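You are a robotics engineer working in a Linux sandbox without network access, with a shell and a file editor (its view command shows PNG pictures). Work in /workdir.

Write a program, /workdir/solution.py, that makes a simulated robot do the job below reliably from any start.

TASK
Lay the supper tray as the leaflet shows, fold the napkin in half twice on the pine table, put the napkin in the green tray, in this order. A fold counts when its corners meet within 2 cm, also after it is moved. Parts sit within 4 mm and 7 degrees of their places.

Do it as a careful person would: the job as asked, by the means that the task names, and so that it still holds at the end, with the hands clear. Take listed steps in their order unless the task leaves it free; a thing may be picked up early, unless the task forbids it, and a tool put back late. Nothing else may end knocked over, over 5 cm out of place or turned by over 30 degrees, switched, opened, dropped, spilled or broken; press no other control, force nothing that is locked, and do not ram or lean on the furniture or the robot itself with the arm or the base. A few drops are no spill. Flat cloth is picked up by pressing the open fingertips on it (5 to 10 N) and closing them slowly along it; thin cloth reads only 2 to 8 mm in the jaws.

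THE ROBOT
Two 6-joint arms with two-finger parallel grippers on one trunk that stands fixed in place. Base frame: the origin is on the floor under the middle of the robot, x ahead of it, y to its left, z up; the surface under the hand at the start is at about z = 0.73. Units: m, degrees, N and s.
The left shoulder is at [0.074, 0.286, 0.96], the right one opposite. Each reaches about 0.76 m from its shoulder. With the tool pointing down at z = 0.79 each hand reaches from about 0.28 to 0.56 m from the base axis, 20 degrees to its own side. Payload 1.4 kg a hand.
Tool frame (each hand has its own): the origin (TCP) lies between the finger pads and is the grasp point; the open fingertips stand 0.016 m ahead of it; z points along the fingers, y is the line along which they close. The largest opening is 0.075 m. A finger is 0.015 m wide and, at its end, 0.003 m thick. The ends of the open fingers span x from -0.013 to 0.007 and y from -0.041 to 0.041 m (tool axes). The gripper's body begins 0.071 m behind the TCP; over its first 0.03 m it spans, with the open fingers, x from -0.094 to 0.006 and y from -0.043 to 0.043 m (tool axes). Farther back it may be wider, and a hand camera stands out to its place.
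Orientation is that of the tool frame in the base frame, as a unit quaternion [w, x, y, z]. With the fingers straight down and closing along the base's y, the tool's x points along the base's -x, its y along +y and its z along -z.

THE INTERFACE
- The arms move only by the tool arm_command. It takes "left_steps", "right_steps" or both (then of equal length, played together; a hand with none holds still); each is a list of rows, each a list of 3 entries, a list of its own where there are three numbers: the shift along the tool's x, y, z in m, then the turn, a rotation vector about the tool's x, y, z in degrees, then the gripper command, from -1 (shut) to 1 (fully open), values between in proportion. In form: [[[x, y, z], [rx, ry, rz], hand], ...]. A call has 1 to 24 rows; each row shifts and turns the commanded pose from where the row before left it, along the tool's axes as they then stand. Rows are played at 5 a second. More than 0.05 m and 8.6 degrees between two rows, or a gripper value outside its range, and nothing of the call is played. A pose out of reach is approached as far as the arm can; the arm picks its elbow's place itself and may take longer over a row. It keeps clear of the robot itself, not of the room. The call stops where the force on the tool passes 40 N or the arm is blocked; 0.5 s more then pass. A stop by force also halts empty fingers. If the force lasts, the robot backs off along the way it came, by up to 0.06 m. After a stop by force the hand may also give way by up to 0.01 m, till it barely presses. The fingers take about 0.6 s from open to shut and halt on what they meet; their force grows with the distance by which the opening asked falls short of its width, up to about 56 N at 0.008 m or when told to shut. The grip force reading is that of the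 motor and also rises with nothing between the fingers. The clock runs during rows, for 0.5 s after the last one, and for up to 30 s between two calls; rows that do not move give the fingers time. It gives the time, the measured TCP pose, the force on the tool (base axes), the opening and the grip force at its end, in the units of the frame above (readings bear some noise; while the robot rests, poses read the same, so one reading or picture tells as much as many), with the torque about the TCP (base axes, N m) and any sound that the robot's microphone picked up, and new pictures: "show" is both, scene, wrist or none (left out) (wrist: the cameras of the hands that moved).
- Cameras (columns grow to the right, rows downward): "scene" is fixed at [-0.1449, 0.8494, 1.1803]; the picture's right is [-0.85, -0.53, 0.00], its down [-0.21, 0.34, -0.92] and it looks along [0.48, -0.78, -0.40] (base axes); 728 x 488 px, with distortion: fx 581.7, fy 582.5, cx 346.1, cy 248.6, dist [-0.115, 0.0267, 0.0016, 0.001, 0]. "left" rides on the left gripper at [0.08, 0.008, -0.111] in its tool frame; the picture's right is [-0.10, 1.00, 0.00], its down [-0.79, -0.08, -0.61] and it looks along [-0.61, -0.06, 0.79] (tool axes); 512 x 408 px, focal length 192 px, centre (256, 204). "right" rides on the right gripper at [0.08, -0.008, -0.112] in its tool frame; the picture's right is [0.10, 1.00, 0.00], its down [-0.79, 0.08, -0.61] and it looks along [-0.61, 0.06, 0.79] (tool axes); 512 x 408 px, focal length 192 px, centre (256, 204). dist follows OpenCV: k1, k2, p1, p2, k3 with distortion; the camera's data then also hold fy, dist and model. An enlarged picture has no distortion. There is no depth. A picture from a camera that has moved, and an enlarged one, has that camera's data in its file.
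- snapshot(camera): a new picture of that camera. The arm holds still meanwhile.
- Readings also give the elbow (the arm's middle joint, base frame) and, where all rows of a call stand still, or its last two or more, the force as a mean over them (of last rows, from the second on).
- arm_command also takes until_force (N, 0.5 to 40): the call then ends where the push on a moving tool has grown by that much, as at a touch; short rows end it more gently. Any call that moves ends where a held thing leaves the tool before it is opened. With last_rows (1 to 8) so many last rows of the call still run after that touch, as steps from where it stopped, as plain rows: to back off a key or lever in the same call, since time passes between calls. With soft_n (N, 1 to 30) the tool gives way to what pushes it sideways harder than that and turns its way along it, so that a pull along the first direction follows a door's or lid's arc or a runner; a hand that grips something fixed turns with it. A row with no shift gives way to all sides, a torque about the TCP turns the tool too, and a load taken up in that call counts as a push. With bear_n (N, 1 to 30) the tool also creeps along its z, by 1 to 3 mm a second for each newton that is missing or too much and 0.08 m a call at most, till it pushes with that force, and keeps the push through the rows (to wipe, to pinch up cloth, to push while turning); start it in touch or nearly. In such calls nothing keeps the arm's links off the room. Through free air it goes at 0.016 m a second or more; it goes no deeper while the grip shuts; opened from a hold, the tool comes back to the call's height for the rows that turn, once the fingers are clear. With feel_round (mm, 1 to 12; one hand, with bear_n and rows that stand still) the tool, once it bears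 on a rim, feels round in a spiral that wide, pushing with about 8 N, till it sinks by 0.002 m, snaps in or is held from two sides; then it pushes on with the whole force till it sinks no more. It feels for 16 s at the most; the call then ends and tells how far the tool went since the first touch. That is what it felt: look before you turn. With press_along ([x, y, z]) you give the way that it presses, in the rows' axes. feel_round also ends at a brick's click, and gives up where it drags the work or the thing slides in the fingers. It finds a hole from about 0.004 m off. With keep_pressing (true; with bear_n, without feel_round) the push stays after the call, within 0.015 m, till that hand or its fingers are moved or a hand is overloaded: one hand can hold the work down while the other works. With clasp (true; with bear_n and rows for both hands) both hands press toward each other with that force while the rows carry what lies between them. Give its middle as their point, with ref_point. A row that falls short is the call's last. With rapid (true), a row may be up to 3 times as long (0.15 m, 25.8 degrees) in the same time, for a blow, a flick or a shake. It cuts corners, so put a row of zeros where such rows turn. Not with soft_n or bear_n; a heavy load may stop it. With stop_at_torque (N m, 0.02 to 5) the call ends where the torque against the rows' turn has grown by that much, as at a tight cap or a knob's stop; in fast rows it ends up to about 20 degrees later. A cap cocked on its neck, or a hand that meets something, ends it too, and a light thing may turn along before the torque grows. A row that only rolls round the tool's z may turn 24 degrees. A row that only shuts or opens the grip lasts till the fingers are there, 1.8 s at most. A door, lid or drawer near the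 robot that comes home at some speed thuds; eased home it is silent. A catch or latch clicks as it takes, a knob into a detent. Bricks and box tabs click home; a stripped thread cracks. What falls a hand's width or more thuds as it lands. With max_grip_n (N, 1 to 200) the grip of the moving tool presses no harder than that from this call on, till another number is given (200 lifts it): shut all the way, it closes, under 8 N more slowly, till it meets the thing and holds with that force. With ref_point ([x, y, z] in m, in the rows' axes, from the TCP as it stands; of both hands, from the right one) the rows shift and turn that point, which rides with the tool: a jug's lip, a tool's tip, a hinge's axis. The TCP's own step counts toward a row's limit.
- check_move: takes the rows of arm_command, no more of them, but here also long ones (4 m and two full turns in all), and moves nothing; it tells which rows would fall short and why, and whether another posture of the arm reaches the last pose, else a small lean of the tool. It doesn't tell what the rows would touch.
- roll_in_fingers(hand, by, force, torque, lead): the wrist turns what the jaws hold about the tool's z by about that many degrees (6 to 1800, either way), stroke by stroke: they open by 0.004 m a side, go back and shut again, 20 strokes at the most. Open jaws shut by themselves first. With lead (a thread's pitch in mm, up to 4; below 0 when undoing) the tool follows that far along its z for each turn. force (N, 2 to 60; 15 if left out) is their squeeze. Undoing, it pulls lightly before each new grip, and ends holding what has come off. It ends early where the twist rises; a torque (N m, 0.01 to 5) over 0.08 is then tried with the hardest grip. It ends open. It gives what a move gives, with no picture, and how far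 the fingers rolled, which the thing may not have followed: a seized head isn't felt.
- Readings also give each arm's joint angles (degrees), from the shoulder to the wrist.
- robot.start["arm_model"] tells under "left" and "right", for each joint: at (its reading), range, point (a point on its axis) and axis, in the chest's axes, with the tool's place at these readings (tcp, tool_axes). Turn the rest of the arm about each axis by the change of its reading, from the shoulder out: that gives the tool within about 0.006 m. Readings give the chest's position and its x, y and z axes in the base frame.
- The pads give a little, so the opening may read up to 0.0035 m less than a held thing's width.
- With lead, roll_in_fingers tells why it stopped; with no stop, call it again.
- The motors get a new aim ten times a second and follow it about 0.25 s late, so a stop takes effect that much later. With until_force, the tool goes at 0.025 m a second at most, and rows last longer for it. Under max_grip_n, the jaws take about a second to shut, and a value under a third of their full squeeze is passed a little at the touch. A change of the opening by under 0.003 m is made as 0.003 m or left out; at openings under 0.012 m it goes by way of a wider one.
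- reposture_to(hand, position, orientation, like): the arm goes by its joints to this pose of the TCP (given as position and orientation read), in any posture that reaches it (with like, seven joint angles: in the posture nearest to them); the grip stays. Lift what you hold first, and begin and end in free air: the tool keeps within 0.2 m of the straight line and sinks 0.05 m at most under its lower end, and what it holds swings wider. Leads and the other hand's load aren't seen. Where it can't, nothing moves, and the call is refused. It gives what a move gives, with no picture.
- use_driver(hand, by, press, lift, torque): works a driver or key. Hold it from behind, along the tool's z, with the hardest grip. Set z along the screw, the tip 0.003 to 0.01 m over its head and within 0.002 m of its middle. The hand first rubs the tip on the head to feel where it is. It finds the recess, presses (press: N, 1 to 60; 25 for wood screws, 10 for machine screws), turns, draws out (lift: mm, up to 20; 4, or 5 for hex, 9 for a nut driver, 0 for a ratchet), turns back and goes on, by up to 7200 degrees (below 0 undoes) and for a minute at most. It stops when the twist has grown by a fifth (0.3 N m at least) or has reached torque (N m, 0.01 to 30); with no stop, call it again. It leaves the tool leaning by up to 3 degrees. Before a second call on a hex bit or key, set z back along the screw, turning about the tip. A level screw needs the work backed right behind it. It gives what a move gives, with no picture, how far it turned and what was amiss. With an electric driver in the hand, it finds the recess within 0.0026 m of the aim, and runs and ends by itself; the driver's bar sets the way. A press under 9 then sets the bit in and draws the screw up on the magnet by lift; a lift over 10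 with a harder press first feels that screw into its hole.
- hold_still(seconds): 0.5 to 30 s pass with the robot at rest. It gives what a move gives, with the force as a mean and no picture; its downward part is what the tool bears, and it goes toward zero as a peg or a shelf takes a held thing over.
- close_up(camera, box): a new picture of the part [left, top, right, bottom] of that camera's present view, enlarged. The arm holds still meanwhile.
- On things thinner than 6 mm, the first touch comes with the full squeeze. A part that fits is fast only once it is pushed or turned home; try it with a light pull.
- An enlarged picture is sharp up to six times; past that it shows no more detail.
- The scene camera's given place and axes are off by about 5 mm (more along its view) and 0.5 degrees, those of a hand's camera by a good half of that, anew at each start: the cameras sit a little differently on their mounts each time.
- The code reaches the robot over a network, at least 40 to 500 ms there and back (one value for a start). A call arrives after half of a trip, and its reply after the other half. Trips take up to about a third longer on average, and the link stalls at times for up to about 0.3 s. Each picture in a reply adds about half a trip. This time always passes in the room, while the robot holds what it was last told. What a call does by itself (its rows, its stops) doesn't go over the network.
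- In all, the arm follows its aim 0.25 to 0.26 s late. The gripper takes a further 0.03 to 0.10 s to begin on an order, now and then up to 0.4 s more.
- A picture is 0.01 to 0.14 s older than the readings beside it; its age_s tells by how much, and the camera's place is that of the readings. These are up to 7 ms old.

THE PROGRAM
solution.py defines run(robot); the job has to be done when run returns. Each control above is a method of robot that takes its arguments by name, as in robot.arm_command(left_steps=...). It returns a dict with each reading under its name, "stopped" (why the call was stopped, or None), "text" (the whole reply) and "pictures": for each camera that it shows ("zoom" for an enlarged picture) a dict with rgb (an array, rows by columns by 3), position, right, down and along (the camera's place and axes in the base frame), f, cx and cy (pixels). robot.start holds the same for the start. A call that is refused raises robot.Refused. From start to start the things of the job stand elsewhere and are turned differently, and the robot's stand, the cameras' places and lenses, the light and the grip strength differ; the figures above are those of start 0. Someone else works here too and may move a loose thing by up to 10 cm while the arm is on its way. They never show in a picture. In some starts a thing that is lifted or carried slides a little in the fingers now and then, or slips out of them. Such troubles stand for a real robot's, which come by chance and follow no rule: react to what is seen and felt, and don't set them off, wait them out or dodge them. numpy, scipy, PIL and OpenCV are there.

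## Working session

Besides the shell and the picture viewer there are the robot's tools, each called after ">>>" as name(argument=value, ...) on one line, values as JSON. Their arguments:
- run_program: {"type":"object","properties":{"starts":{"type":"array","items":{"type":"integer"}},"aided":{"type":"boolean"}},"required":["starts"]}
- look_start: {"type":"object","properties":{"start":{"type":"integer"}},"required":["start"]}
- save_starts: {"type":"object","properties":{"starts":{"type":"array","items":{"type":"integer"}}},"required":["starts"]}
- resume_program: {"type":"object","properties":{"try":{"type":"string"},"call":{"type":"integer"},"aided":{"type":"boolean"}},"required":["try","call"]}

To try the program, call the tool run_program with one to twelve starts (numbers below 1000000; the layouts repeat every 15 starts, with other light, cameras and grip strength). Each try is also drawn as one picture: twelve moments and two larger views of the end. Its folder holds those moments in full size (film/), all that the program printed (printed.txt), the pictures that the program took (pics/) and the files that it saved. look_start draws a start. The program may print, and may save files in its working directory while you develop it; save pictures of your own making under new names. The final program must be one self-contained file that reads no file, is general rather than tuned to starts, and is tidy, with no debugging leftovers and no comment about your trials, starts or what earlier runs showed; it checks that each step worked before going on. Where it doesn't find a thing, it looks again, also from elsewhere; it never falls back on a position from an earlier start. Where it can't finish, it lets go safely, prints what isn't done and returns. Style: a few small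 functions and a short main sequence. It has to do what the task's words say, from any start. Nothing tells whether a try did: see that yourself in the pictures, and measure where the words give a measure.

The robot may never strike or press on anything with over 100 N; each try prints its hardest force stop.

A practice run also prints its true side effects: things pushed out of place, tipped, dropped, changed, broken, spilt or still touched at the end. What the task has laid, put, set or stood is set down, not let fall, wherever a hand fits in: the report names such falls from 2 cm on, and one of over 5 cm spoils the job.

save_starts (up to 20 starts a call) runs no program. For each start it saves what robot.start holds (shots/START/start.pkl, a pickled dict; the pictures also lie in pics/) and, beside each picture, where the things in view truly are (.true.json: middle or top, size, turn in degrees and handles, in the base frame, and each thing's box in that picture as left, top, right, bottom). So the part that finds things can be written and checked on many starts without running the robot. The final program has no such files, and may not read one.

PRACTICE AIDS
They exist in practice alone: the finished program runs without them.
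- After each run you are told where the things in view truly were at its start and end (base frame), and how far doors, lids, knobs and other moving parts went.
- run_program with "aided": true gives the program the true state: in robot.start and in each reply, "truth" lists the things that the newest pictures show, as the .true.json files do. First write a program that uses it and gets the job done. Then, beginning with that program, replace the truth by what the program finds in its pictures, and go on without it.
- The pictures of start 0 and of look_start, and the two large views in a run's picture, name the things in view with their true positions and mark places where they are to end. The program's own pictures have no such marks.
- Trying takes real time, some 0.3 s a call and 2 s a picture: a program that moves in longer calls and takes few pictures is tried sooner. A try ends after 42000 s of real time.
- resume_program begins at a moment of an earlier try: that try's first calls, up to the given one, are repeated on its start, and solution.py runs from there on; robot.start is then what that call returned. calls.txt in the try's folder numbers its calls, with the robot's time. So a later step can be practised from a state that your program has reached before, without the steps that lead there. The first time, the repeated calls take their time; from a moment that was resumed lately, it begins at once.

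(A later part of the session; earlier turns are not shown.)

```bash
cd /workdir; cat src/j_folding.py src/k_main.py; cat dev/head.py; cat dev/build.py
```

```text
# ---------------------------------------------------------------- folding the napkin

def extent(values):
    if len(values) < 10:
        raise Failed("the napkin's edge is not in sight")
    return np.quantile(values, (0.002, 0.998))


def side_of(view, frame):
    """Of the napkin's side at this frame's origin: where it begins and ends along x, and where it lies along y."""
    x, y = cloth_points(from_above(view), frame).T
    outward = y * view.arm.side
    near, far = extent(x[(outward < -0.02) & (outward > -0.06)])
    TRACE("side", view.arm.hand, round(near * 1e3), round(far * 1e3))  # DEV
    return near, far, view.arm.side * extent(outward[np.abs(x) < 0.03])[1]


def pinch_fold_line(arms, frame):
    """Pinch up a ridge across the napkin's middle, one hand at each side; the hands' axes."""
    wide, narrow, force, inset = 0.053, 0.022, 9, 0.016
    sides = {arm: frame @ pose((0, arm.side * NAPKIN / 2, 0)) for arm in arms}
    spots = {arm: apply(side, (0, -arm.side * inset, CLOTH)) for arm, side in sides.items()}
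    axes = {arm: reaching(arm, [spot, spot + HOVER * UP],
                          [frame[:3, :3] @ pointing(-arm.side * yaw, tilt)
                           for yaw in (90, 82, 74) for tilt in range(5, 36, 5)], wide) for arm, spot in spots.items()}
    targets = {}
    for arm, view in hover({arm: tips_at(spots[arm], axes[arm]) for arm in arms}, wide).items():
        near, far, edge = side_of(view, sides[arm])
        if abs(far - near - NAPKIN) > 0.016 or abs(edge) > 0.025:
            spread_napkin(arms, True)
            raise Failed("the napkin does not lie flat under the hands")
        sides[arm] = sides[arm] @ pose(((near + far) / 2 + 0.0015, edge, 0))
        targets[arm] = tips_at(apply(sides[arm], (0, -arm.side * inset, CLOTH)), axes[arm])
    press(targets, force)
    for arm in arms:
        feel_height(arm, CLOTH)
    rub(targets, narrow)
    TRACE("napkin", "gathered")  # DEV
    ease_off(targets, 0.004, 0.008)
    reply = shut(arms, 0.006, show="wrist")
    TRACE("napkin", "pinched")  # DEV
    halves = [side_of(look(arm, reply), pose(tip(arm) + arm.side * inset * frame[:3, 1], frame[:3, :3]))[:2]
              for arm in arms]
    if np.abs(np.sum(halves, axis=1) + 0.005).max() > 0.013:
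        grip(arms, narrow)
        press(targets, force)
        rub(targets, 0.064)
        ease_off(targets, 0.01, 0.03, HOVER)
        spread_napkin(arms, True)
        raise Failed("the ridge is not in the napkin's middle")
    check_held(arms)
    return {arm: frame[:3, :3].T @ axes[arm] for arm in arms}


def rub(targets, opening):
    """Slowly close or open the fingers while they press at these poses."""
    stroke({arm: [(target, width, arm.load) for width in np.linspace(arm.asked, opening, 7)[1:]]
            for arm, target in targets.items()})


def fold_across(arms):
    """The first fold: lift the napkin by its middle line and lay it down with both halves trailing."""
    estimate = arms[0].estimate
    frame = spread_napkin(arms)
    gaps = {"green tray": 0.05, "tray": 0.022, "stand": 0.025, "leaflet": 0.005}
    wish = flat_pose(estimate.get("tray")[0] + 0.22, -0.125)
    place = free_place(estimate, (0.1, NAPKIN / 2), gaps, wish, (0.002, 0.01))[0]
    TRACE("NOTE strip", np.round(place[:2, 3] - [estimate.get("tray")[0], 0], 3), round(yaw_of(place[:3, 0])))  # DEV
    axes = pinch_fold_line(arms, frame)
    half = np.linalg.norm(tip(arms[0]) - tip(arms[1])) / 2 + 0.001
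    hem = apply(place, np.linspace((0.1, -half, 0.005), (0.1, half, 0.005), 9))
    run = np.clip(box_gaps(estimate, hem + 0.05 * UP, ["leaflet"]).min() - 0.045, 0, 0.04)

    def station(arm, base, x, height, lean):
        point = apply(base, (x, arm.side * half, height))
        leans = sorted(range(0, 61, 5), key=lambda other: abs(other - lean))
        return tips_at(point, reaching(arm, [point], [base[:3, :3] @ leaned(axes[arm], AHEAD, a) for a in leans], 0))

    move({arm: [shifted(arm.tool(), 0.04 * UP), station(arm, frame, 0, 0.175, 10),
                station(arm, place, 0.1 + run, 0.17, 40)] for arm in arms}, step=0.02)
    check_held(arms)
    way = [(0.09 + run, 0.15, 40), (0.0, 0.10, 40), (-0.062, 0.03, 25), (-0.09, 0.012, 25)]
    move({arm: [station(arm, place, *stop) for stop in way] for arm in arms}, step=0.02)
    check_held(arms)
    move({arm: [shifted(arm.tool(), (-0.002, 0, 0.004))] for arm in arms}, opening=0.016)
    move({arm: [shifted(arm.tool(), by) for by in ((-0.006, 0, 0.025), (0, 0, 0.075))] for arm in arms}, step=0.015)
    expect_napkin(arms, place[:3, 3])


def scoop_end(arm, end):
    """Gather both layers at this frame's origin: one finger holds them down, the other sweeps in from the table."""
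    wide, narrow, force, depth = 0.052, 0.022, 6, 0.044
    axes = reaching(arm, [apply(end, (0, -0.02, height)) for height in (0, HOVER)],
                    [end[:3, :3] @ pointing(yaw, tilt) for yaw in (0, 8, 16) for tilt in (20, 25, 30, 35)], wide)

    def sweep(opening):
        rolled = leaned(axes, -end[:3, 1], np.degrees(2 * CLOTH / (opening + 0.005)))
        return finger_at(apply(end, (0, -depth, 2 * CLOTH)), rolled, -end[:3, 1], opening)

    x, y = cloth_points(from_above(hover({arm: sweep(wide)}, wide)[arm]), end).T
    end = end @ pose((0, extent(y[np.abs(x) < 0.02])[1], 0))
    TRACE("NOTE end", round(extent(y[np.abs(x) < 0.02])[1] * 1e3))  # DEV
    press({arm: sweep(wide)}, force)
    feel_height(arm, CLOTH)
    TRACE("tips", arm)  # DEV
    stroke({arm: [(sweep(opening), opening, force) for opening in np.linspace(wide, narrow, 8)[1:]]})
    ease_off({arm: advanced(arm.tool(), 0.3 * difference(arm.tool(), sweep(narrow)))}, 0.004, 0.008)
    TRACE("tips", arm)  # DEV
    shut([arm], 0.008)
    TRACE("tips", arm)  # DEV
    TRACE("napkin", "scooped")  # DEV
    if not 0.0014 < arm.opening < 0.004:
        raise Failed("the fingers do not hold the two layers neatly")
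    return axes


def find_folded(arms, shares, within):
    """The frame of the napkin, which should be folded to these shares of its depth and width."""
    corners, model = find_napkin(arms)[0], SQUARE * (*shares, 0) * NAPKIN / 2
    frame = frame_of(corners, model)
    if np.linalg.norm(corners - apply(frame, model), axis=1).max() > within:
        raise Failed("the napkin's corners do not meet")
    return frame


def fold_along(arms):
    """The second fold: roll the strip's left end over to its right end, low above the cloth, and stroke it out."""
    left, right = arms
    strip = find_folded(arms, (0.48, 1), 0.02)
    TRACE("napkin", "FOLD1")  # DEV
    move({left: [lookout(0.3, 0.2, 1.02, -10, 15)]})
    axes = scoop_end(right, strip @ pose((0, NAPKIN / 2, 0)))
    end = strip @ pose((0.007, -NAPKIN / 2, 0))
    last = reaching(right, [apply(end, (0, y, 0.01)) for y in (-0.01, 0.04)],
                    [end[:3, :3] @ pointing(0, tilt) for tilt in (20, 25, 30, 15)], 0.016)

    def station(y, height):
        share = np.interp(y, (0.12, 0.25), (1, 0))
        return tips_at(apply(end, (0, y, height)), turn(share * turn_of(last @ axes.T)) @ axes)

    way = [(0.277, 0.032), (0.242, 0.045), (0.12, 0.045), (0.08, 0.045)]
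    reply = move({right: [station(*stop) for stop in way]}, step=0.012, show="wrist")
    check_held([right])
    x, y = cloth_points(from_above(look(right, reply)), end).T
    TRACE("NOTE right end", np.round(extent(y[np.abs(x) < 0.03]) * 1e3))  # DEV
    end = end @ pose((0, np.clip(extent(y[np.abs(x) < 0.03])[0], -0.03, 0.03) - 0.0105, 0))
    move({right: [station(0.056, 0.045), station(0.044, 0.018)]}, step=0.012)
    TRACE("napkin", "down")  # DEV
    move({right: [station(0.042, 0.013)]}, step=0.006, opening=0.016)
    move({right: [station(-0.012, 0.011), station(-0.012, 0.05), station(0.03, 0.10)]}, step=0.012)
    TRACE("scene", apply(end, (0, 0.08, 0)), 0.14)  # DEV
    expect_napkin(arms, apply(end, (0, NAPKIN / 4, 0)))


def hold_down(arm, point):
    """Press the fingertips on the folded napkin, so that its layers can't shift; the pose they press at."""
    choices = [leaned(pointing(0, tilt), LEFT, lean) for lean in (25, 15) for tilt in (15, 5, 25, 35)]
    target = {arm: tips_at(point, reaching(arm, [point, point + HOVER * UP], choices, 0.014))}
    hover(target, 0.014)
    press(target, 6)
    return target


def take_by_fold(arm, edge):
    """Slide one finger under the fold at this frame's origin and shut the other on it; the hand's tilt."""
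    wide, depth, outward = 0.04, 0.019, edge[:3, 1]
    axes = reaching(arm, [apply(edge, (0, y, z)) for y, z in ((-0.03, 0.02), (0, 0.02), (0, 0.02 + HOVER))],
                    [edge[:3, :3] @ leaned(pointing(0, tilt), -LEFT, lean)
                     for lean in (58, 52, 45) for tilt in range(5, 41, 5)], wide)

    def below(y, opening=wide):
        return finger_at(apply(edge, (0, y, 0.002)), axes, outward, opening)

    view = hover({arm: below(0.012)}, wide)[arm]
    x, y = cloth_points(from_above(view, TABLE + 0.008), edge).T
    fold = extent(y[np.abs(x) < 0.012])[1]
    TRACE("NOTE edge", round(fold * 1e3))  # DEV
    if abs(fold) > 0.025:
        raise Failed("the fold is not where it was seen")
    press({arm: below(fold + 0.01)}, 2.5)
    edge = shifted(edge, (arm.tool() - below(0))[2, 3] * UP)
    stroke({arm: [(below(fold + y), wide, 0.3) for y in np.linspace(0.01, -depth - 0.003, 6)]})
    TRACE("drift", "under", {arm: below(fold - depth)})  # DEV
    TRACE("tips", arm)  # DEV
    stroke({arm: [(shifted(below(fold - depth, opening), 0.35 * (wide - opening) * UP), opening, 0)
                  for opening in np.linspace(wide, 0, 7)[1:]]})
    TRACE("drift", "shut", {arm: below(fold - depth, 0)})  # DEV
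    TRACE("tips", arm)  # DEV
    TRACE("HELD", round(arm.opening * 1e3, 1))  # DEV
    TRACE("napkin", "held")  # DEV
    check_held([arm])
    return np.degrees(np.arcsin(edge[:3, 0] @ axes[:, 2]))


def draw_into_tray(arm, tilt):
    """Draw the napkin over the green tray's rim, its open end trailing, and lay it down inside."""
    green = arm.estimate.where("green tray")

    def station(y, height, lean):
        for ahead, back, raised in itertools.product((0, 0.01, 0.025), range(0, 41, 8), (0, 12, 24)):
            axes = green[:3, :3] @ leaned(pointing(0, tilt - back), -LEFT, lean - raised)
            target = tips_at(apply(green, (ahead, y, height)), axes)
            if ease_of(arm, target, 0.016) > 0.6 and allowed(arm, [shifted(target, -0.005 * AHEAD)], arm.asked):
                TRACE("station", ahead, back, raised)  # DEV
                return target
        raise Failed("the green tray is out of reach")

    move({arm: [shifted(arm.tool(), (0, 0.02, 0.03))]}, step=0.012)
    for stop in [(-0.17, 0.075, 42), (-0.07, 0.065, 42), (0, 0.055, 42), (0.066, 0.04, 30), (0.07, 0.025, 25)]:
        move({arm: [station(*stop)]}, step=0.016)
        check_held([arm])
    TRACE("scene", tip(arm) - (0, 0.06, 0.02), 0.17)  # DEV
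    TRACE("napkin", "carried")  # DEV
    grip([arm], 0.016, 2)
    for stop in [(0.1, 0.07, 25), (0.08, 0.13, 12)]:
        move({arm: [station(*stop)]}, step=0.02)


def put_away(arms):
    """Take the folded napkin by its last fold while the other hand holds it down, and put it in the green tray."""
    left, right = arms
    frame = find_folded(arms, (0.48, 0.51), 0.027)
    TRACE("napkin", "FOLD2")  # DEV
    pressing = hold_down(right, apply(frame, (0, -0.05, 4 * CLOTH)))
    TRACE("napkin", "pinned")  # DEV
    tilt = take_by_fold(left, frame @ pose((0, NAPKIN / 4, 0)))
    ease_off(pressing, 0.01, 0.03, HOVER)
    move({right: [shifted(right.tool(), 0.08 * UP), lookout(0.33, -0.33, 0.95, 20, 5)]})
    draw_into_tray(left, tilt)
    inside = np.abs(cloth_points(overview(arms), left.estimate.where("green tray"))).max(axis=1) < GREEN_HALF + 0.01
    TRACE("NOTE inside", round(inside.mean(), 3), len(inside))  # DEV
    TRACE("scene", left.estimate.get("green tray")[:3], 0.14)  # DEV
    TRACE("napkin", "TRAY")  # DEV
    if inside.mean() < 0.95:
        raise Failed("the napkin is not inside the green tray")


# ---------------------------------------------------------------- the job

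def leave_cloth(arms):
    """Open the fingers and raise the hands that are near the table."""
    low = [arm for arm in arms if tip(arm)[2] < CLEAR]
    for arm in low:
        arm.aim, arm.load = arm.reading, 0.0
    if low:
        play({arm: [(shifted(arm.aim, height * UP), max(arm.asked, 0.02)) for height in (0.003, 0.006, 0.02, 0.04, 0.06)]
              for arm in low})


def attempt(step, arms):
    """Do a step with the napkin, and try again if it fails."""
    for tries_left in (3, 2, 1, 0):
        try:
            return step(arms)
        except Failed as trouble:
            leave_cloth(arms)
            if not tries_left:
                raise
            print(f"Trying again: {trouble}")


def lay_tray(arms):
    left, right = arms
    move({left: [lookout(0.33, 0.4, 0.93, 0)]})
    search(right, list(VESSELS))
    for name in VESSELS:
        lay(right, name, seen=True)
    travel(right, shifted(right.tool(), HOVER * UP), WIDE)
    expect_napkin(arms, sum(left.estimate.get(name)[:3] for name in TRAYS) / 2 + 0.12 * AHEAD)
    attempt(spread_napkin, arms)    # it may cover a chopstick
    move({left: [shifted(left.tool(), 0.05 * LEFT), lookout(0.33, 0.4, 0.93, 0)]})
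    for name in STICKS:
        lay(right, name)
    square_sticks(right)
    for name in misplaced(right):
        lay(right, name)
    TRACE("final", right)  # DEV


def run(robot):
    estimate = Estimate()
    arms = [Arm(robot, hand, estimate) for hand in HANDS]
    TRACE("arms", arms)  # DEV
    undone = ["laying the tray", "the first fold", "the second fold", "putting the napkin in the green tray"]
    try:
        survey(arms)
        lay_tray(arms)
        for step in (fold_across, fold_along, put_away):
            undone.pop(0)
            attempt(step, arms)
    except (Failed, robot.Refused) as trouble:
        print(f"Not done: {', '.join(undone)} ({trouble})")
        for arm in arms:
            let_go(arm)


# ================================================================ dev harness
import sys, pickle, time, traceback, base64, zlib
np.set_printoptions(linewidth=200, suppress=True, precision=4)
A = np.array
class Rec:
    def __init__(s, robot):
        s.r = robot; s.start = robot.start; s.Refused = robot.Refused; s.log = [('start', {}, robot.start, None)]; s.last = dict(robot.start); s.arms = []; s.T = {}; s.note(robot.start); s.extra = {}
    def note(s, r):
        st = [t for t in r.get('truth') or [] if t['name'] == 'long chopstick']
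        if st: s.T['sticks'] = st
        for t in r.get('truth') or []: s.T[t['name']] = t
    def state(s):
        if not s.arms: return None
        e = s.arms[0].estimate
        return pickle.dumps((e.__dict__, [{k: v for k, v in a.__dict__.items() if k not in ('robot', 'estimate', 'chain')} for a in s.arms], s.extra))
    def __getattr__(s, n):
        def f(**k):
            st = s.state()
            r = getattr(s.r, n)(**k); s.last.update(r); s.note(r)
            q = dict(r); q['pictures'] = {c: {**p, 'rgb': cv2.imencode('.png', p['rgb'])[1].ravel()} for c, p in (r.get('pictures') or {}).items()}
            s.log.append((n, k, q, st))
            o = {a: b for a, b in k.items() if not a.endswith('_steps') and b != 'none'}
            if 't' in r and n != 'snapshot':
                print('#%d t=%.1f' % (len(s.log) - 1, r['t']), o or '', r.get('stopped') or '', *['%s%d %s F%s o=%.1f g=%.0f' % (h[0], len(k[h + '_steps']), np.round(r[h + '_position'], 3), r[h + '_force'], r[h + '_opening'] * 1e3, r[h + '_grip_force']) for h in HANDS if h + '_steps' in k])
            elif n == 'check_move': 'fall short' in r['text'] and print('#%d' % (len(s.log) - 1), r['text'][:110])
            else: print('#%d' % (len(s.log) - 1), n, o)
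            return r
        return f
REC = [None]
def TRACE(kind, *a):
    if kind == 'fit':
        view, name, mean, points, pixels, found, matched, res = a
        d = difference(view.arm.tool(), view.arm.tool(mean=mean)); e = view.arm.estimate
        print('   fit', view.arm.hand[0], name, len(found), int(found.sum()), int(matched), round(float(np.median(abs(res))), 2), 'arm', np.round(d[:3] * 1e3, 1), np.round(np.degrees(d[3:]), 1), 'at', np.round(e.get(name, mean)[:3], 4), np.round(np.degrees(e.get(name, mean)[3:]), 1))
    elif kind == 'final':
        for n in PLACES: print('FINAL', end=''); TRACE('error', a[0], n)
        print()
    elif kind == 'arms': REC[0].arms = a[0]
    elif kind == 'picture': a[0].robot.snapshot(camera=a[0].hand); TRACE('error', *a)
    elif kind == 'error':
        arm, n = a; e = arm.estimate; T = REC[0].T
        if 'supper tray' not in T: return
        tr = T['supper tray']; W = np.linalg.inv(flat_pose(*tr['centre'][:2], TABLE, tr['yaw'] + 90)); L = np.linalg.inv(e.where('tray')) @ e.where(n)
        h = VESSELS[n].height / 2 if n in VESSELS else 0; c = apply(L, [0, 0, h])
        t = T[n] if n in VESSELS else min(T['sticks'], key=lambda t: np.linalg.norm(apply(W, t['centre']) - c))
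        print('   ERR', n, 'est-true', np.round((c - apply(W, t['centre'])) * 1e3, 1), 'true-place', np.round((apply(W, t['centre']) - PLACES[n] - UP * h) * 1e3, 1), 'tilt', round(lean_of(L), 1), t.get('tilt'), 'yaw', round(yaw_of(L[:3, 0]), 1), t.get('yaw'))
    elif kind == 'drift': print('   drift', a[0], *['%s%s' % ((d[:3] * 1e3).round(1), np.degrees(d[3:]).round(1)) for d in (difference(g, m.tool()) for m, g in a[1].items())])
    elif kind == 'tips': a[0].robot.close_up(camera=a[0].hand, box=[126, 70, 386, 278])
    elif kind == 'napkin':
        t = REC[0].T.get('napkin')
        if t: print('  napkin', a[0], t['own_corners'], t['top_z'], t['lies_open'])
    elif kind == 'corners':
        t = REC[0].T.get('napkin'); print('   corners', (a[0][:, :2] * 1e3).round().astype(int).tolist(), *[(np.array(x) * 1).tolist() for x in a[1:]])
        if t: print('  napkin seen', t['own_corners'], t['top_z'], t['lies_open'])
    elif kind == 'caught':
        T = REC[0].T
        if 'napkin' in T: g = T['green tray']; print('   NOTE caught', np.round(apply(np.linalg.inv(flat_pose(*g['centre'][:2], TABLE, g['yaw'] + 90)), T['napkin']['own_corners'][2]) * 1e3), g['centre'], g['yaw'], g.get('tilt'))
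    elif kind == 'scene': scene_zoom(*a)
    elif kind == 'truth':
        for n in a:
            t = REC[0].T.get(n)
            for t in (t if isinstance(t, list) else [t] if t else []): print('   TRUTH', n, {k: v for k, v in t.items() if k not in ('name', 'box', 'size', 'corners')})
    else: print('  ', kind, *a)
def scene_zoom(p, w):
    r = REC[0]; c = r.start['pictures']['scene']; d = A(p) - c['position']
    x, y = d @ c['right'] / (d @ c['along']), d @ c['down'] / (d @ c['along']); s = 1 + c['dist'][0] * (x * x + y * y)
    u = A([c['f'] * x * s + c['cx'], c['f'] * y * s + c['cy']]); h = w * c['f'] / np.linalg.norm(d); H, W = c['rgb'].shape[:2]
    try: r.close_up(camera='scene', box=[int(max(0, u[0] - h)), int(max(0, u[1] - h * .67)), int(min(W, u[0] + h)), int(min(H, u[1] + h * .67))])
    except r.Refused as e: print(e)
def resume(rec):
    now = rec.start; k = min(BLOBS, key=lambda k: np.linalg.norm(np.r_[now['left_position'], now['right_position']] - BLOBS[k][0]))
    start, state, T = pickle.loads(zlib.decompress(base64.b64decode(BLOBS[k][1]))); rec.start = start; rec.T = {**T, **rec.T}; rec.log[0] = ('start', {}, {**start, 'truth': list(T.values())}, None)
    e, arms_state, rec.extra = pickle.loads(state); est = Estimate(); arms = [Arm(rec, h, est) for h in HANDS]; est.__dict__.update(e)
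    for a, d in zip(arms, arms_state): a.__dict__.update(d); a.aim = a.reading; a.load = 0; a.asked = a.opening * (a.opening > .009)
    rec.arms = arms
    return arms, k
_run = globals().get('run')
def run(robot):
    sys.stdout = open('out.txt', 'w', buffering=1)
    rec = REC[0] = Rec(robot); t0 = time.time(); c0 = time.process_time()
    try: (globals().get('main') or _run)(rec)
    except Exception: traceback.print_exc(file=sys.stdout)
    finally: pickle.dump(rec.log, open('log.pkl', 'wb')); print('wall', time.time() - t0, 'cpu', time.process_time() - c0)
"""build.py final | build.py a.py+b.py+.. [RUN:CALL ...] -> solution.py ; RUN:CALL embeds the state after that call (resume(r) restores it)"""
import sys,glob,pickle,zlib,base64,numpy as np
src=''.join(open(f).read() for f in sorted(glob.glob('/workdir/src/*.py')))
a=sys.argv[1:]
if a==['final']: out=''.join(l for l in src.splitlines(True) if not l.rstrip().endswith('# DEV')).rstrip()+'\n'
else:
    out=src+open('/workdir/dev/head.py').read(); B={}
    for x in a[1:]:
        run,call=x.split(':'); log=pickle.load(open('/workdir/runs/%s/log.pkl'%run.replace('_','_start'),'rb')); call=int(call)
        s={k:v for k,v in log[0][2].items() if k not in('truth','text')}
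        s['pictures']={c:{**p,'rgb':np.zeros_like(p['rgb'])} for c,p in s['pictures'].items()}
        T={}
        for e in log[:call+1]:
            for t in e[2].get('truth') or []: T[t['name']]=t
        r=[e[2] for e in log[:call+1] if 'left_position' in e[2]][-1]
        B[int(run.split('_')[1])]=(list(r['left_position'])+list(r['right_position']),base64.b64encode(zlib.compress(pickle.dumps((s,log[call+1][3],T)))).decode())
    out+='\nBLOBS=%r\n'%B
    if a: out+=''.join(open('/workdir/dev/'+f).read() for f in a[0].split('+'))
compile(out,'solution.py','exec'); open('/workdir/solution.py','w').write(out); print(len(out.splitlines()),'lines')
```

```bash
cd /workdir; cat src/a_base.py src/d_moving.py
```

```text
"""Lay the supper tray, fold the napkin twice and put it in the green tray.

The arms' readings are several degrees off, so each picture of a known thing
also refines a model of each arm's errors. All poses are 4 x 4 matrices in the
base frame, and are true poses unless they are called readings.
"""
import functools
import itertools
from collections import namedtuple

import cv2
import numpy as np
from scipy import ndimage, signal
from scipy.spatial.transform import Rotation

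TABLE = 0.73
HANDS = ("left", "right")
WIDE = 0.075    # largest opening of the jaws
TIP = 0.016     # how far the fingertips stand ahead of the TCP
STRETCHED = np.radians(25)    # with less bend in its elbow an arm no longer follows well
AHEAD, LEFT, UP = np.eye(3)


class Failed(Exception):
    """A step of the job could not be done."""


# ---------------------------------------------------------------- geometry

def unit(v):
    return v / np.maximum(np.linalg.norm(v, axis=-1, keepdims=True), 1e-12)


def turn(rotvec):
    return cv2.Rodrigues(np.array(rotvec, float))[0]


def turn_of(rotation):
    return Rotation.from_matrix(rotation).as_rotvec()


def pose(position=(0, 0, 0), rotation=np.eye(3)):
    result = np.eye(4)
    result[:3, :3], result[:3, 3] = rotation, position
    return result


def flat_pose(x, y, z=TABLE, yaw=0.0):
    return pose((x, y, z), turn(UP * np.radians(yaw)))


def yaw_of(direction):
    return np.degrees(np.arctan2(direction[1], direction[0]))


def level(frame):
    return flat_pose(*frame[:3, 3], yaw_of(frame[:3, 0]))


def lean_of(frame):
    return np.degrees(np.arccos(np.clip(frame[2, 2], -1, 1)))


def apply(frame, points):
    return np.asarray(points) @ frame[:3, :3].T + frame[:3, 3]


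def shifted(frame, by):
    return pose(frame[:3, 3] + by, frame[:3, :3])


def difference(a, b):
    """The shift and the turn, in base axes, that lead from pose a to pose b."""
    return np.r_[b[:3, 3] - a[:3, 3], turn_of(b[:3, :3] @ a[:3, :3].T)]


def advanced(frame, by):
    return pose(frame[:3, 3] + by[:3], turn(by[3:]) @ frame[:3, :3])


def pointing(yaw, tilt=0.0, roll=0.0):
    """Tool axes with the fingers leaning from straight down: by tilt toward yaw, by roll to the left of it."""
    return Rotation.from_euler("ZXY", [yaw, roll, 180 - tilt], degrees=True).as_matrix()


def tips_at(point, rotation):
    return pose(point - TIP * rotation[:, 2], rotation)


def finger_at(point, rotation, side, opening):
    """The tool's pose when the tip of the finger on that side is at the point."""
    return tips_at(point - rotation[:, 1] * np.sign(rotation[:, 1] @ side) * opening / 2, rotation)


def leaned(rotation, toward, degrees):
    return turn(np.cross(toward, UP) * np.radians(degrees)) @ rotation


def circle(radius, count=48):
    angles = np.linspace(0, 2 * np.pi, count, endpoint=False)
    return radius * np.c_[np.cos(angles), np.sin(angles), np.zeros(count)]


class Chain:
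    """Kinematics of one arm; joint angles are in radians."""

    def __init__(self, model, chest):
        self.used = [j for j, axis in enumerate(model["axis"]) if any(axis)]
        self.axes = unit(np.array(model["axis"])[self.used])
        self.points = np.array(model["point"])[self.used] + chest
        self.home = np.radians(model["at"])[self.used]
        self.limits = np.radians(model["range"])[self.used]
        self.tool = pose(model["tcp"] + chest, turn(turn_of(np.transpose(model["tool_axes"]))))

    def forward(self, joints):
        """The tool's pose and its Jacobian."""
        frame, axes, points = np.eye(4), [], []
        for axis, point, angle in zip(self.axes, self.points, joints - self.home):
            axes.append(frame[:3, :3] @ axis)
            points.append(apply(frame, point))
            rotation = turn(axis * angle)
            frame = frame @ pose(point - rotation @ point, rotation)
        frame = frame @ self.tool
        return frame, np.c_[np.cross(axes, frame[:3, 3] - points), axes].T

    def inverse(self, target, joints):
        """Joint angles that come nearest to the target, and the distance left over."""
        for _ in range(25):
            frame, jacobian = self.forward(joints)
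            error = difference(frame, target)
            if np.abs(error).max() < 2e-5:
                break
            step = jacobian.T @ np.linalg.solve(jacobian @ jacobian.T + 1e-5 * np.eye(6), error)
            joints = joints + step * min(1.0, 0.5 / np.abs(step).max())
            joints[2] = max(joints[2], STRETCHED - 0.15)
        return joints, np.linalg.norm(error)


class Estimate:
    """A Kalman filter over named groups of unknowns."""

    def __init__(self):
        self.mean, self.cov, self.slots = np.zeros(0), np.zeros((0, 0)), {}

    def reset(self, name, mean, sigma):
        if name not in self.slots:
            self.slots[name] = len(self.mean) + np.arange(len(sigma))
            self.mean = np.pad(self.mean, (0, len(sigma)))
            self.cov = np.pad(self.cov, (0, len(sigma)))
        self.fade(name, 0.0, sigma)
        self.mean[self.slots[name]] = mean

    def fade(self, name, kept, sigma):
        """Keep only a share of a group, and add new uncertainty to it."""
        slot = self.slots[name]
        self.mean[slot] *= kept
        self.cov[slot] *= kept
        self.cov[:, slot] *= kept
        self.cov[slot, slot] += np.square(sigma)

    def get(self, name, mean=None):
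        return (self.mean if mean is None else mean)[self.slots[name]]

    def put(self, name, frame, sigma):
        self.reset(name, np.r_[frame[:3, 3], turn_of(frame[:3, :3])], sigma)

    def where(self, name, mean=None):
        values = self.get(name, mean)
        return pose(values[:3], turn(values[3:]))

    def solve(self, residuals, names, mean, outlier):
        """A robust Gauss-Newton step from mean; the result is not yet taken over."""
        errors = residuals(mean)
        jacobian = np.zeros((len(errors), len(mean)))
        for i in np.concatenate([self.slots[name] for name in names]):
            nudged = mean.copy()
            nudged[i] += 1e-6
            jacobian[:, i] = (residuals(nudged) - errors) / 1e-6
        prior, step = np.linalg.inv(self.cov), np.zeros(len(mean))
        for scale in outlier * np.array([4, 2, 1, 1, 1]):
            weighted = jacobian.T / (1 + ((errors + jacobian @ step) / scale) ** 2) ** 2
            cov = np.linalg.inv(prior + weighted @ jacobian)
            step = cov @ (prior @ (self.mean - mean) - weighted @ errors)
        return mean + step, (cov + cov.T) / 2

    def update(self, residuals, names, outlier):
        self.mean, self.cov = self.solve(residuals, names, self.mean, outlier)


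# ---------------------------------------------------------------- moving

PLAY = np.radians(0.45)    # how far a joint at rest may lag behind its command


def row(begin, end, opening):
    step = np.linalg.inv(begin) @ end
    return [step[:3, 3].tolist(), np.degrees(turn_of(step[:3, :3])).tolist(),
            float(np.clip(2 * opening / WIDE - 1, -1, 1))]


def allowed(arm, path, opening):
    """Whether the arm can pass through these poses, with a little to spare toward the robot's body."""
    if min(map(arm.room, path)) < 1:
        return False
    readings = [arm.aim] + [arm.reading_for(shifted(target, (-0.005, 0, 0))) for target in path]
    steps = [row(a, b, opening) for a, b in zip(readings, readings[1:])]
    return "fall short" not in arm.robot.check_move(**{arm.hand + "_steps": steps})["text"]


def play(rows, show="none", **options):
    """Send each arm's rows of (reading, opening); the reply to the last call."""
    count = max(map(len, rows.values()))
    for first in range(0, count, 24):
        steps = {}
        for arm, own in rows.items():
            for reading, arm.asked in own[first:first + 24]:
                reading = arm.drawn_in(reading)
                steps.setdefault(arm.hand + "_steps", []).append(row(arm.aim, reading, arm.asked))
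                arm.aim = reading
        reply = arm.robot.arm_command(**steps, show=show if first + 24 >= count else "none", **options)
        reply["stopped"] = reply["stopped"] or next((key for key in reply if "out of reach" in key), None)
        for arm in rows:
            arm.read(reply)
            jacobian = arm.chain.forward(arm.joints)[1]
            lag = np.clip(np.linalg.pinv(jacobian) @ difference(arm.reading, arm.aim), -PLAY, PLAY)
            if reply["stopped"]:
                arm.aim, arm.load = arm.reading, 0.0
            elif not arm.load:
                arm.aim = advanced(arm.reading, jacobian @ lag)
        if reply["stopped"]:
            break
    return reply


def move(paths, step=0.03, opening=None, **options):
    """Lead each arm through its poses, the arms in step with each other; the opening is for the last leg."""
    rows, stations = {arm: [(arm.aim, None)] for arm in paths}, list(zip(*paths.values()))
    for targets in stations:
        if min(arm.room(target) for arm, target in zip(paths, targets)) < 0:
            raise Failed("a pose is out of reach")
        legs = {arm: (rows[arm][-1][0], difference(rows[arm][-1][0], arm.reading_for(target)))
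                for arm, target in zip(paths, targets)}
        count = 1 + int(max(max(np.linalg.norm(way[:3]) / step, np.linalg.norm(way[3:]) / 0.14)
                            for _, way in legs.values()))
        for arm, (begin, way) in legs.items():
            jaws = opening if opening is not None and targets is stations[-1] else arm.asked
            rows[arm] += [(advanced(begin, way * (i + 1) / count), jaws) for i in range(count)]
    settling = 3 if "show" in options else 0    # a picture is older than its readings
    reply = play({arm: own[1:] + settling * own[-1:] for arm, own in rows.items()}, **options)
    if reply["stopped"] and "until_force" not in options:
        raise Failed(f"a move was stopped: {reply['stopped']}")
    return reply


def grip(arms, opening, count=1, **options):
    return play({arm: [(arm.aim, value) for value in np.linspace(arm.asked, opening, count + 1)[1:]]
                 for arm in arms}, **options)


def holding(arm):
    return arm.asked < 0.001 < arm.opening


def steer(targets):
    """A short move, reckoned from where the hands have got to, which makes up for the joints' friction."""
    errors = {arm: difference(arm.tool(), target) for arm, target in targets.items()}
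    count = 1 + int(max(np.linalg.norm(error * [1, 1, 1, 0.1, 0.1, 0.1]) for error in errors.values()) / 0.007)
    reply = play({arm: [(advanced(arm.aim, error * (i + 1) / count), arm.asked) for i in range(count)]
                  for arm, error in errors.items()})
    TRACE("steer", *[np.round(difference(t, a.tool())[:3] * 1e3, 1) for a, t in targets.items()])  # DEV
    if reply["stopped"]:
        raise Failed(f"a move was stopped: {reply['stopped']}")


def glance(arm, around=None):
    """A new picture from this hand: all of its view, or enlarged to just hold the points."""
    if around is None:
        return View(arm, arm.robot.snapshot(camera=arm.hand)["pictures"][arm.hand])
    lens = arm.robot.start["pictures"][arm.hand]
    size = np.array(lens["rgb"].shape[1::-1])
    local = apply(np.linalg.inv(arm.tool() @ arm.camera_in_tool()), around)
    pixels = lens["f"] * local[:, :2] / np.maximum(local[:, 2:], 1e-3) + [lens["cx"], lens["cy"]]
    low = np.clip(pixels.min(axis=0), 0, size - 64)
    box = np.r_[low, np.clip(pixels.max(axis=0), low + 64, size)]
    return View(arm, arm.robot.close_up(camera=arm.hand, box=[int(v) for v in box])["pictures"]["zoom"])
```

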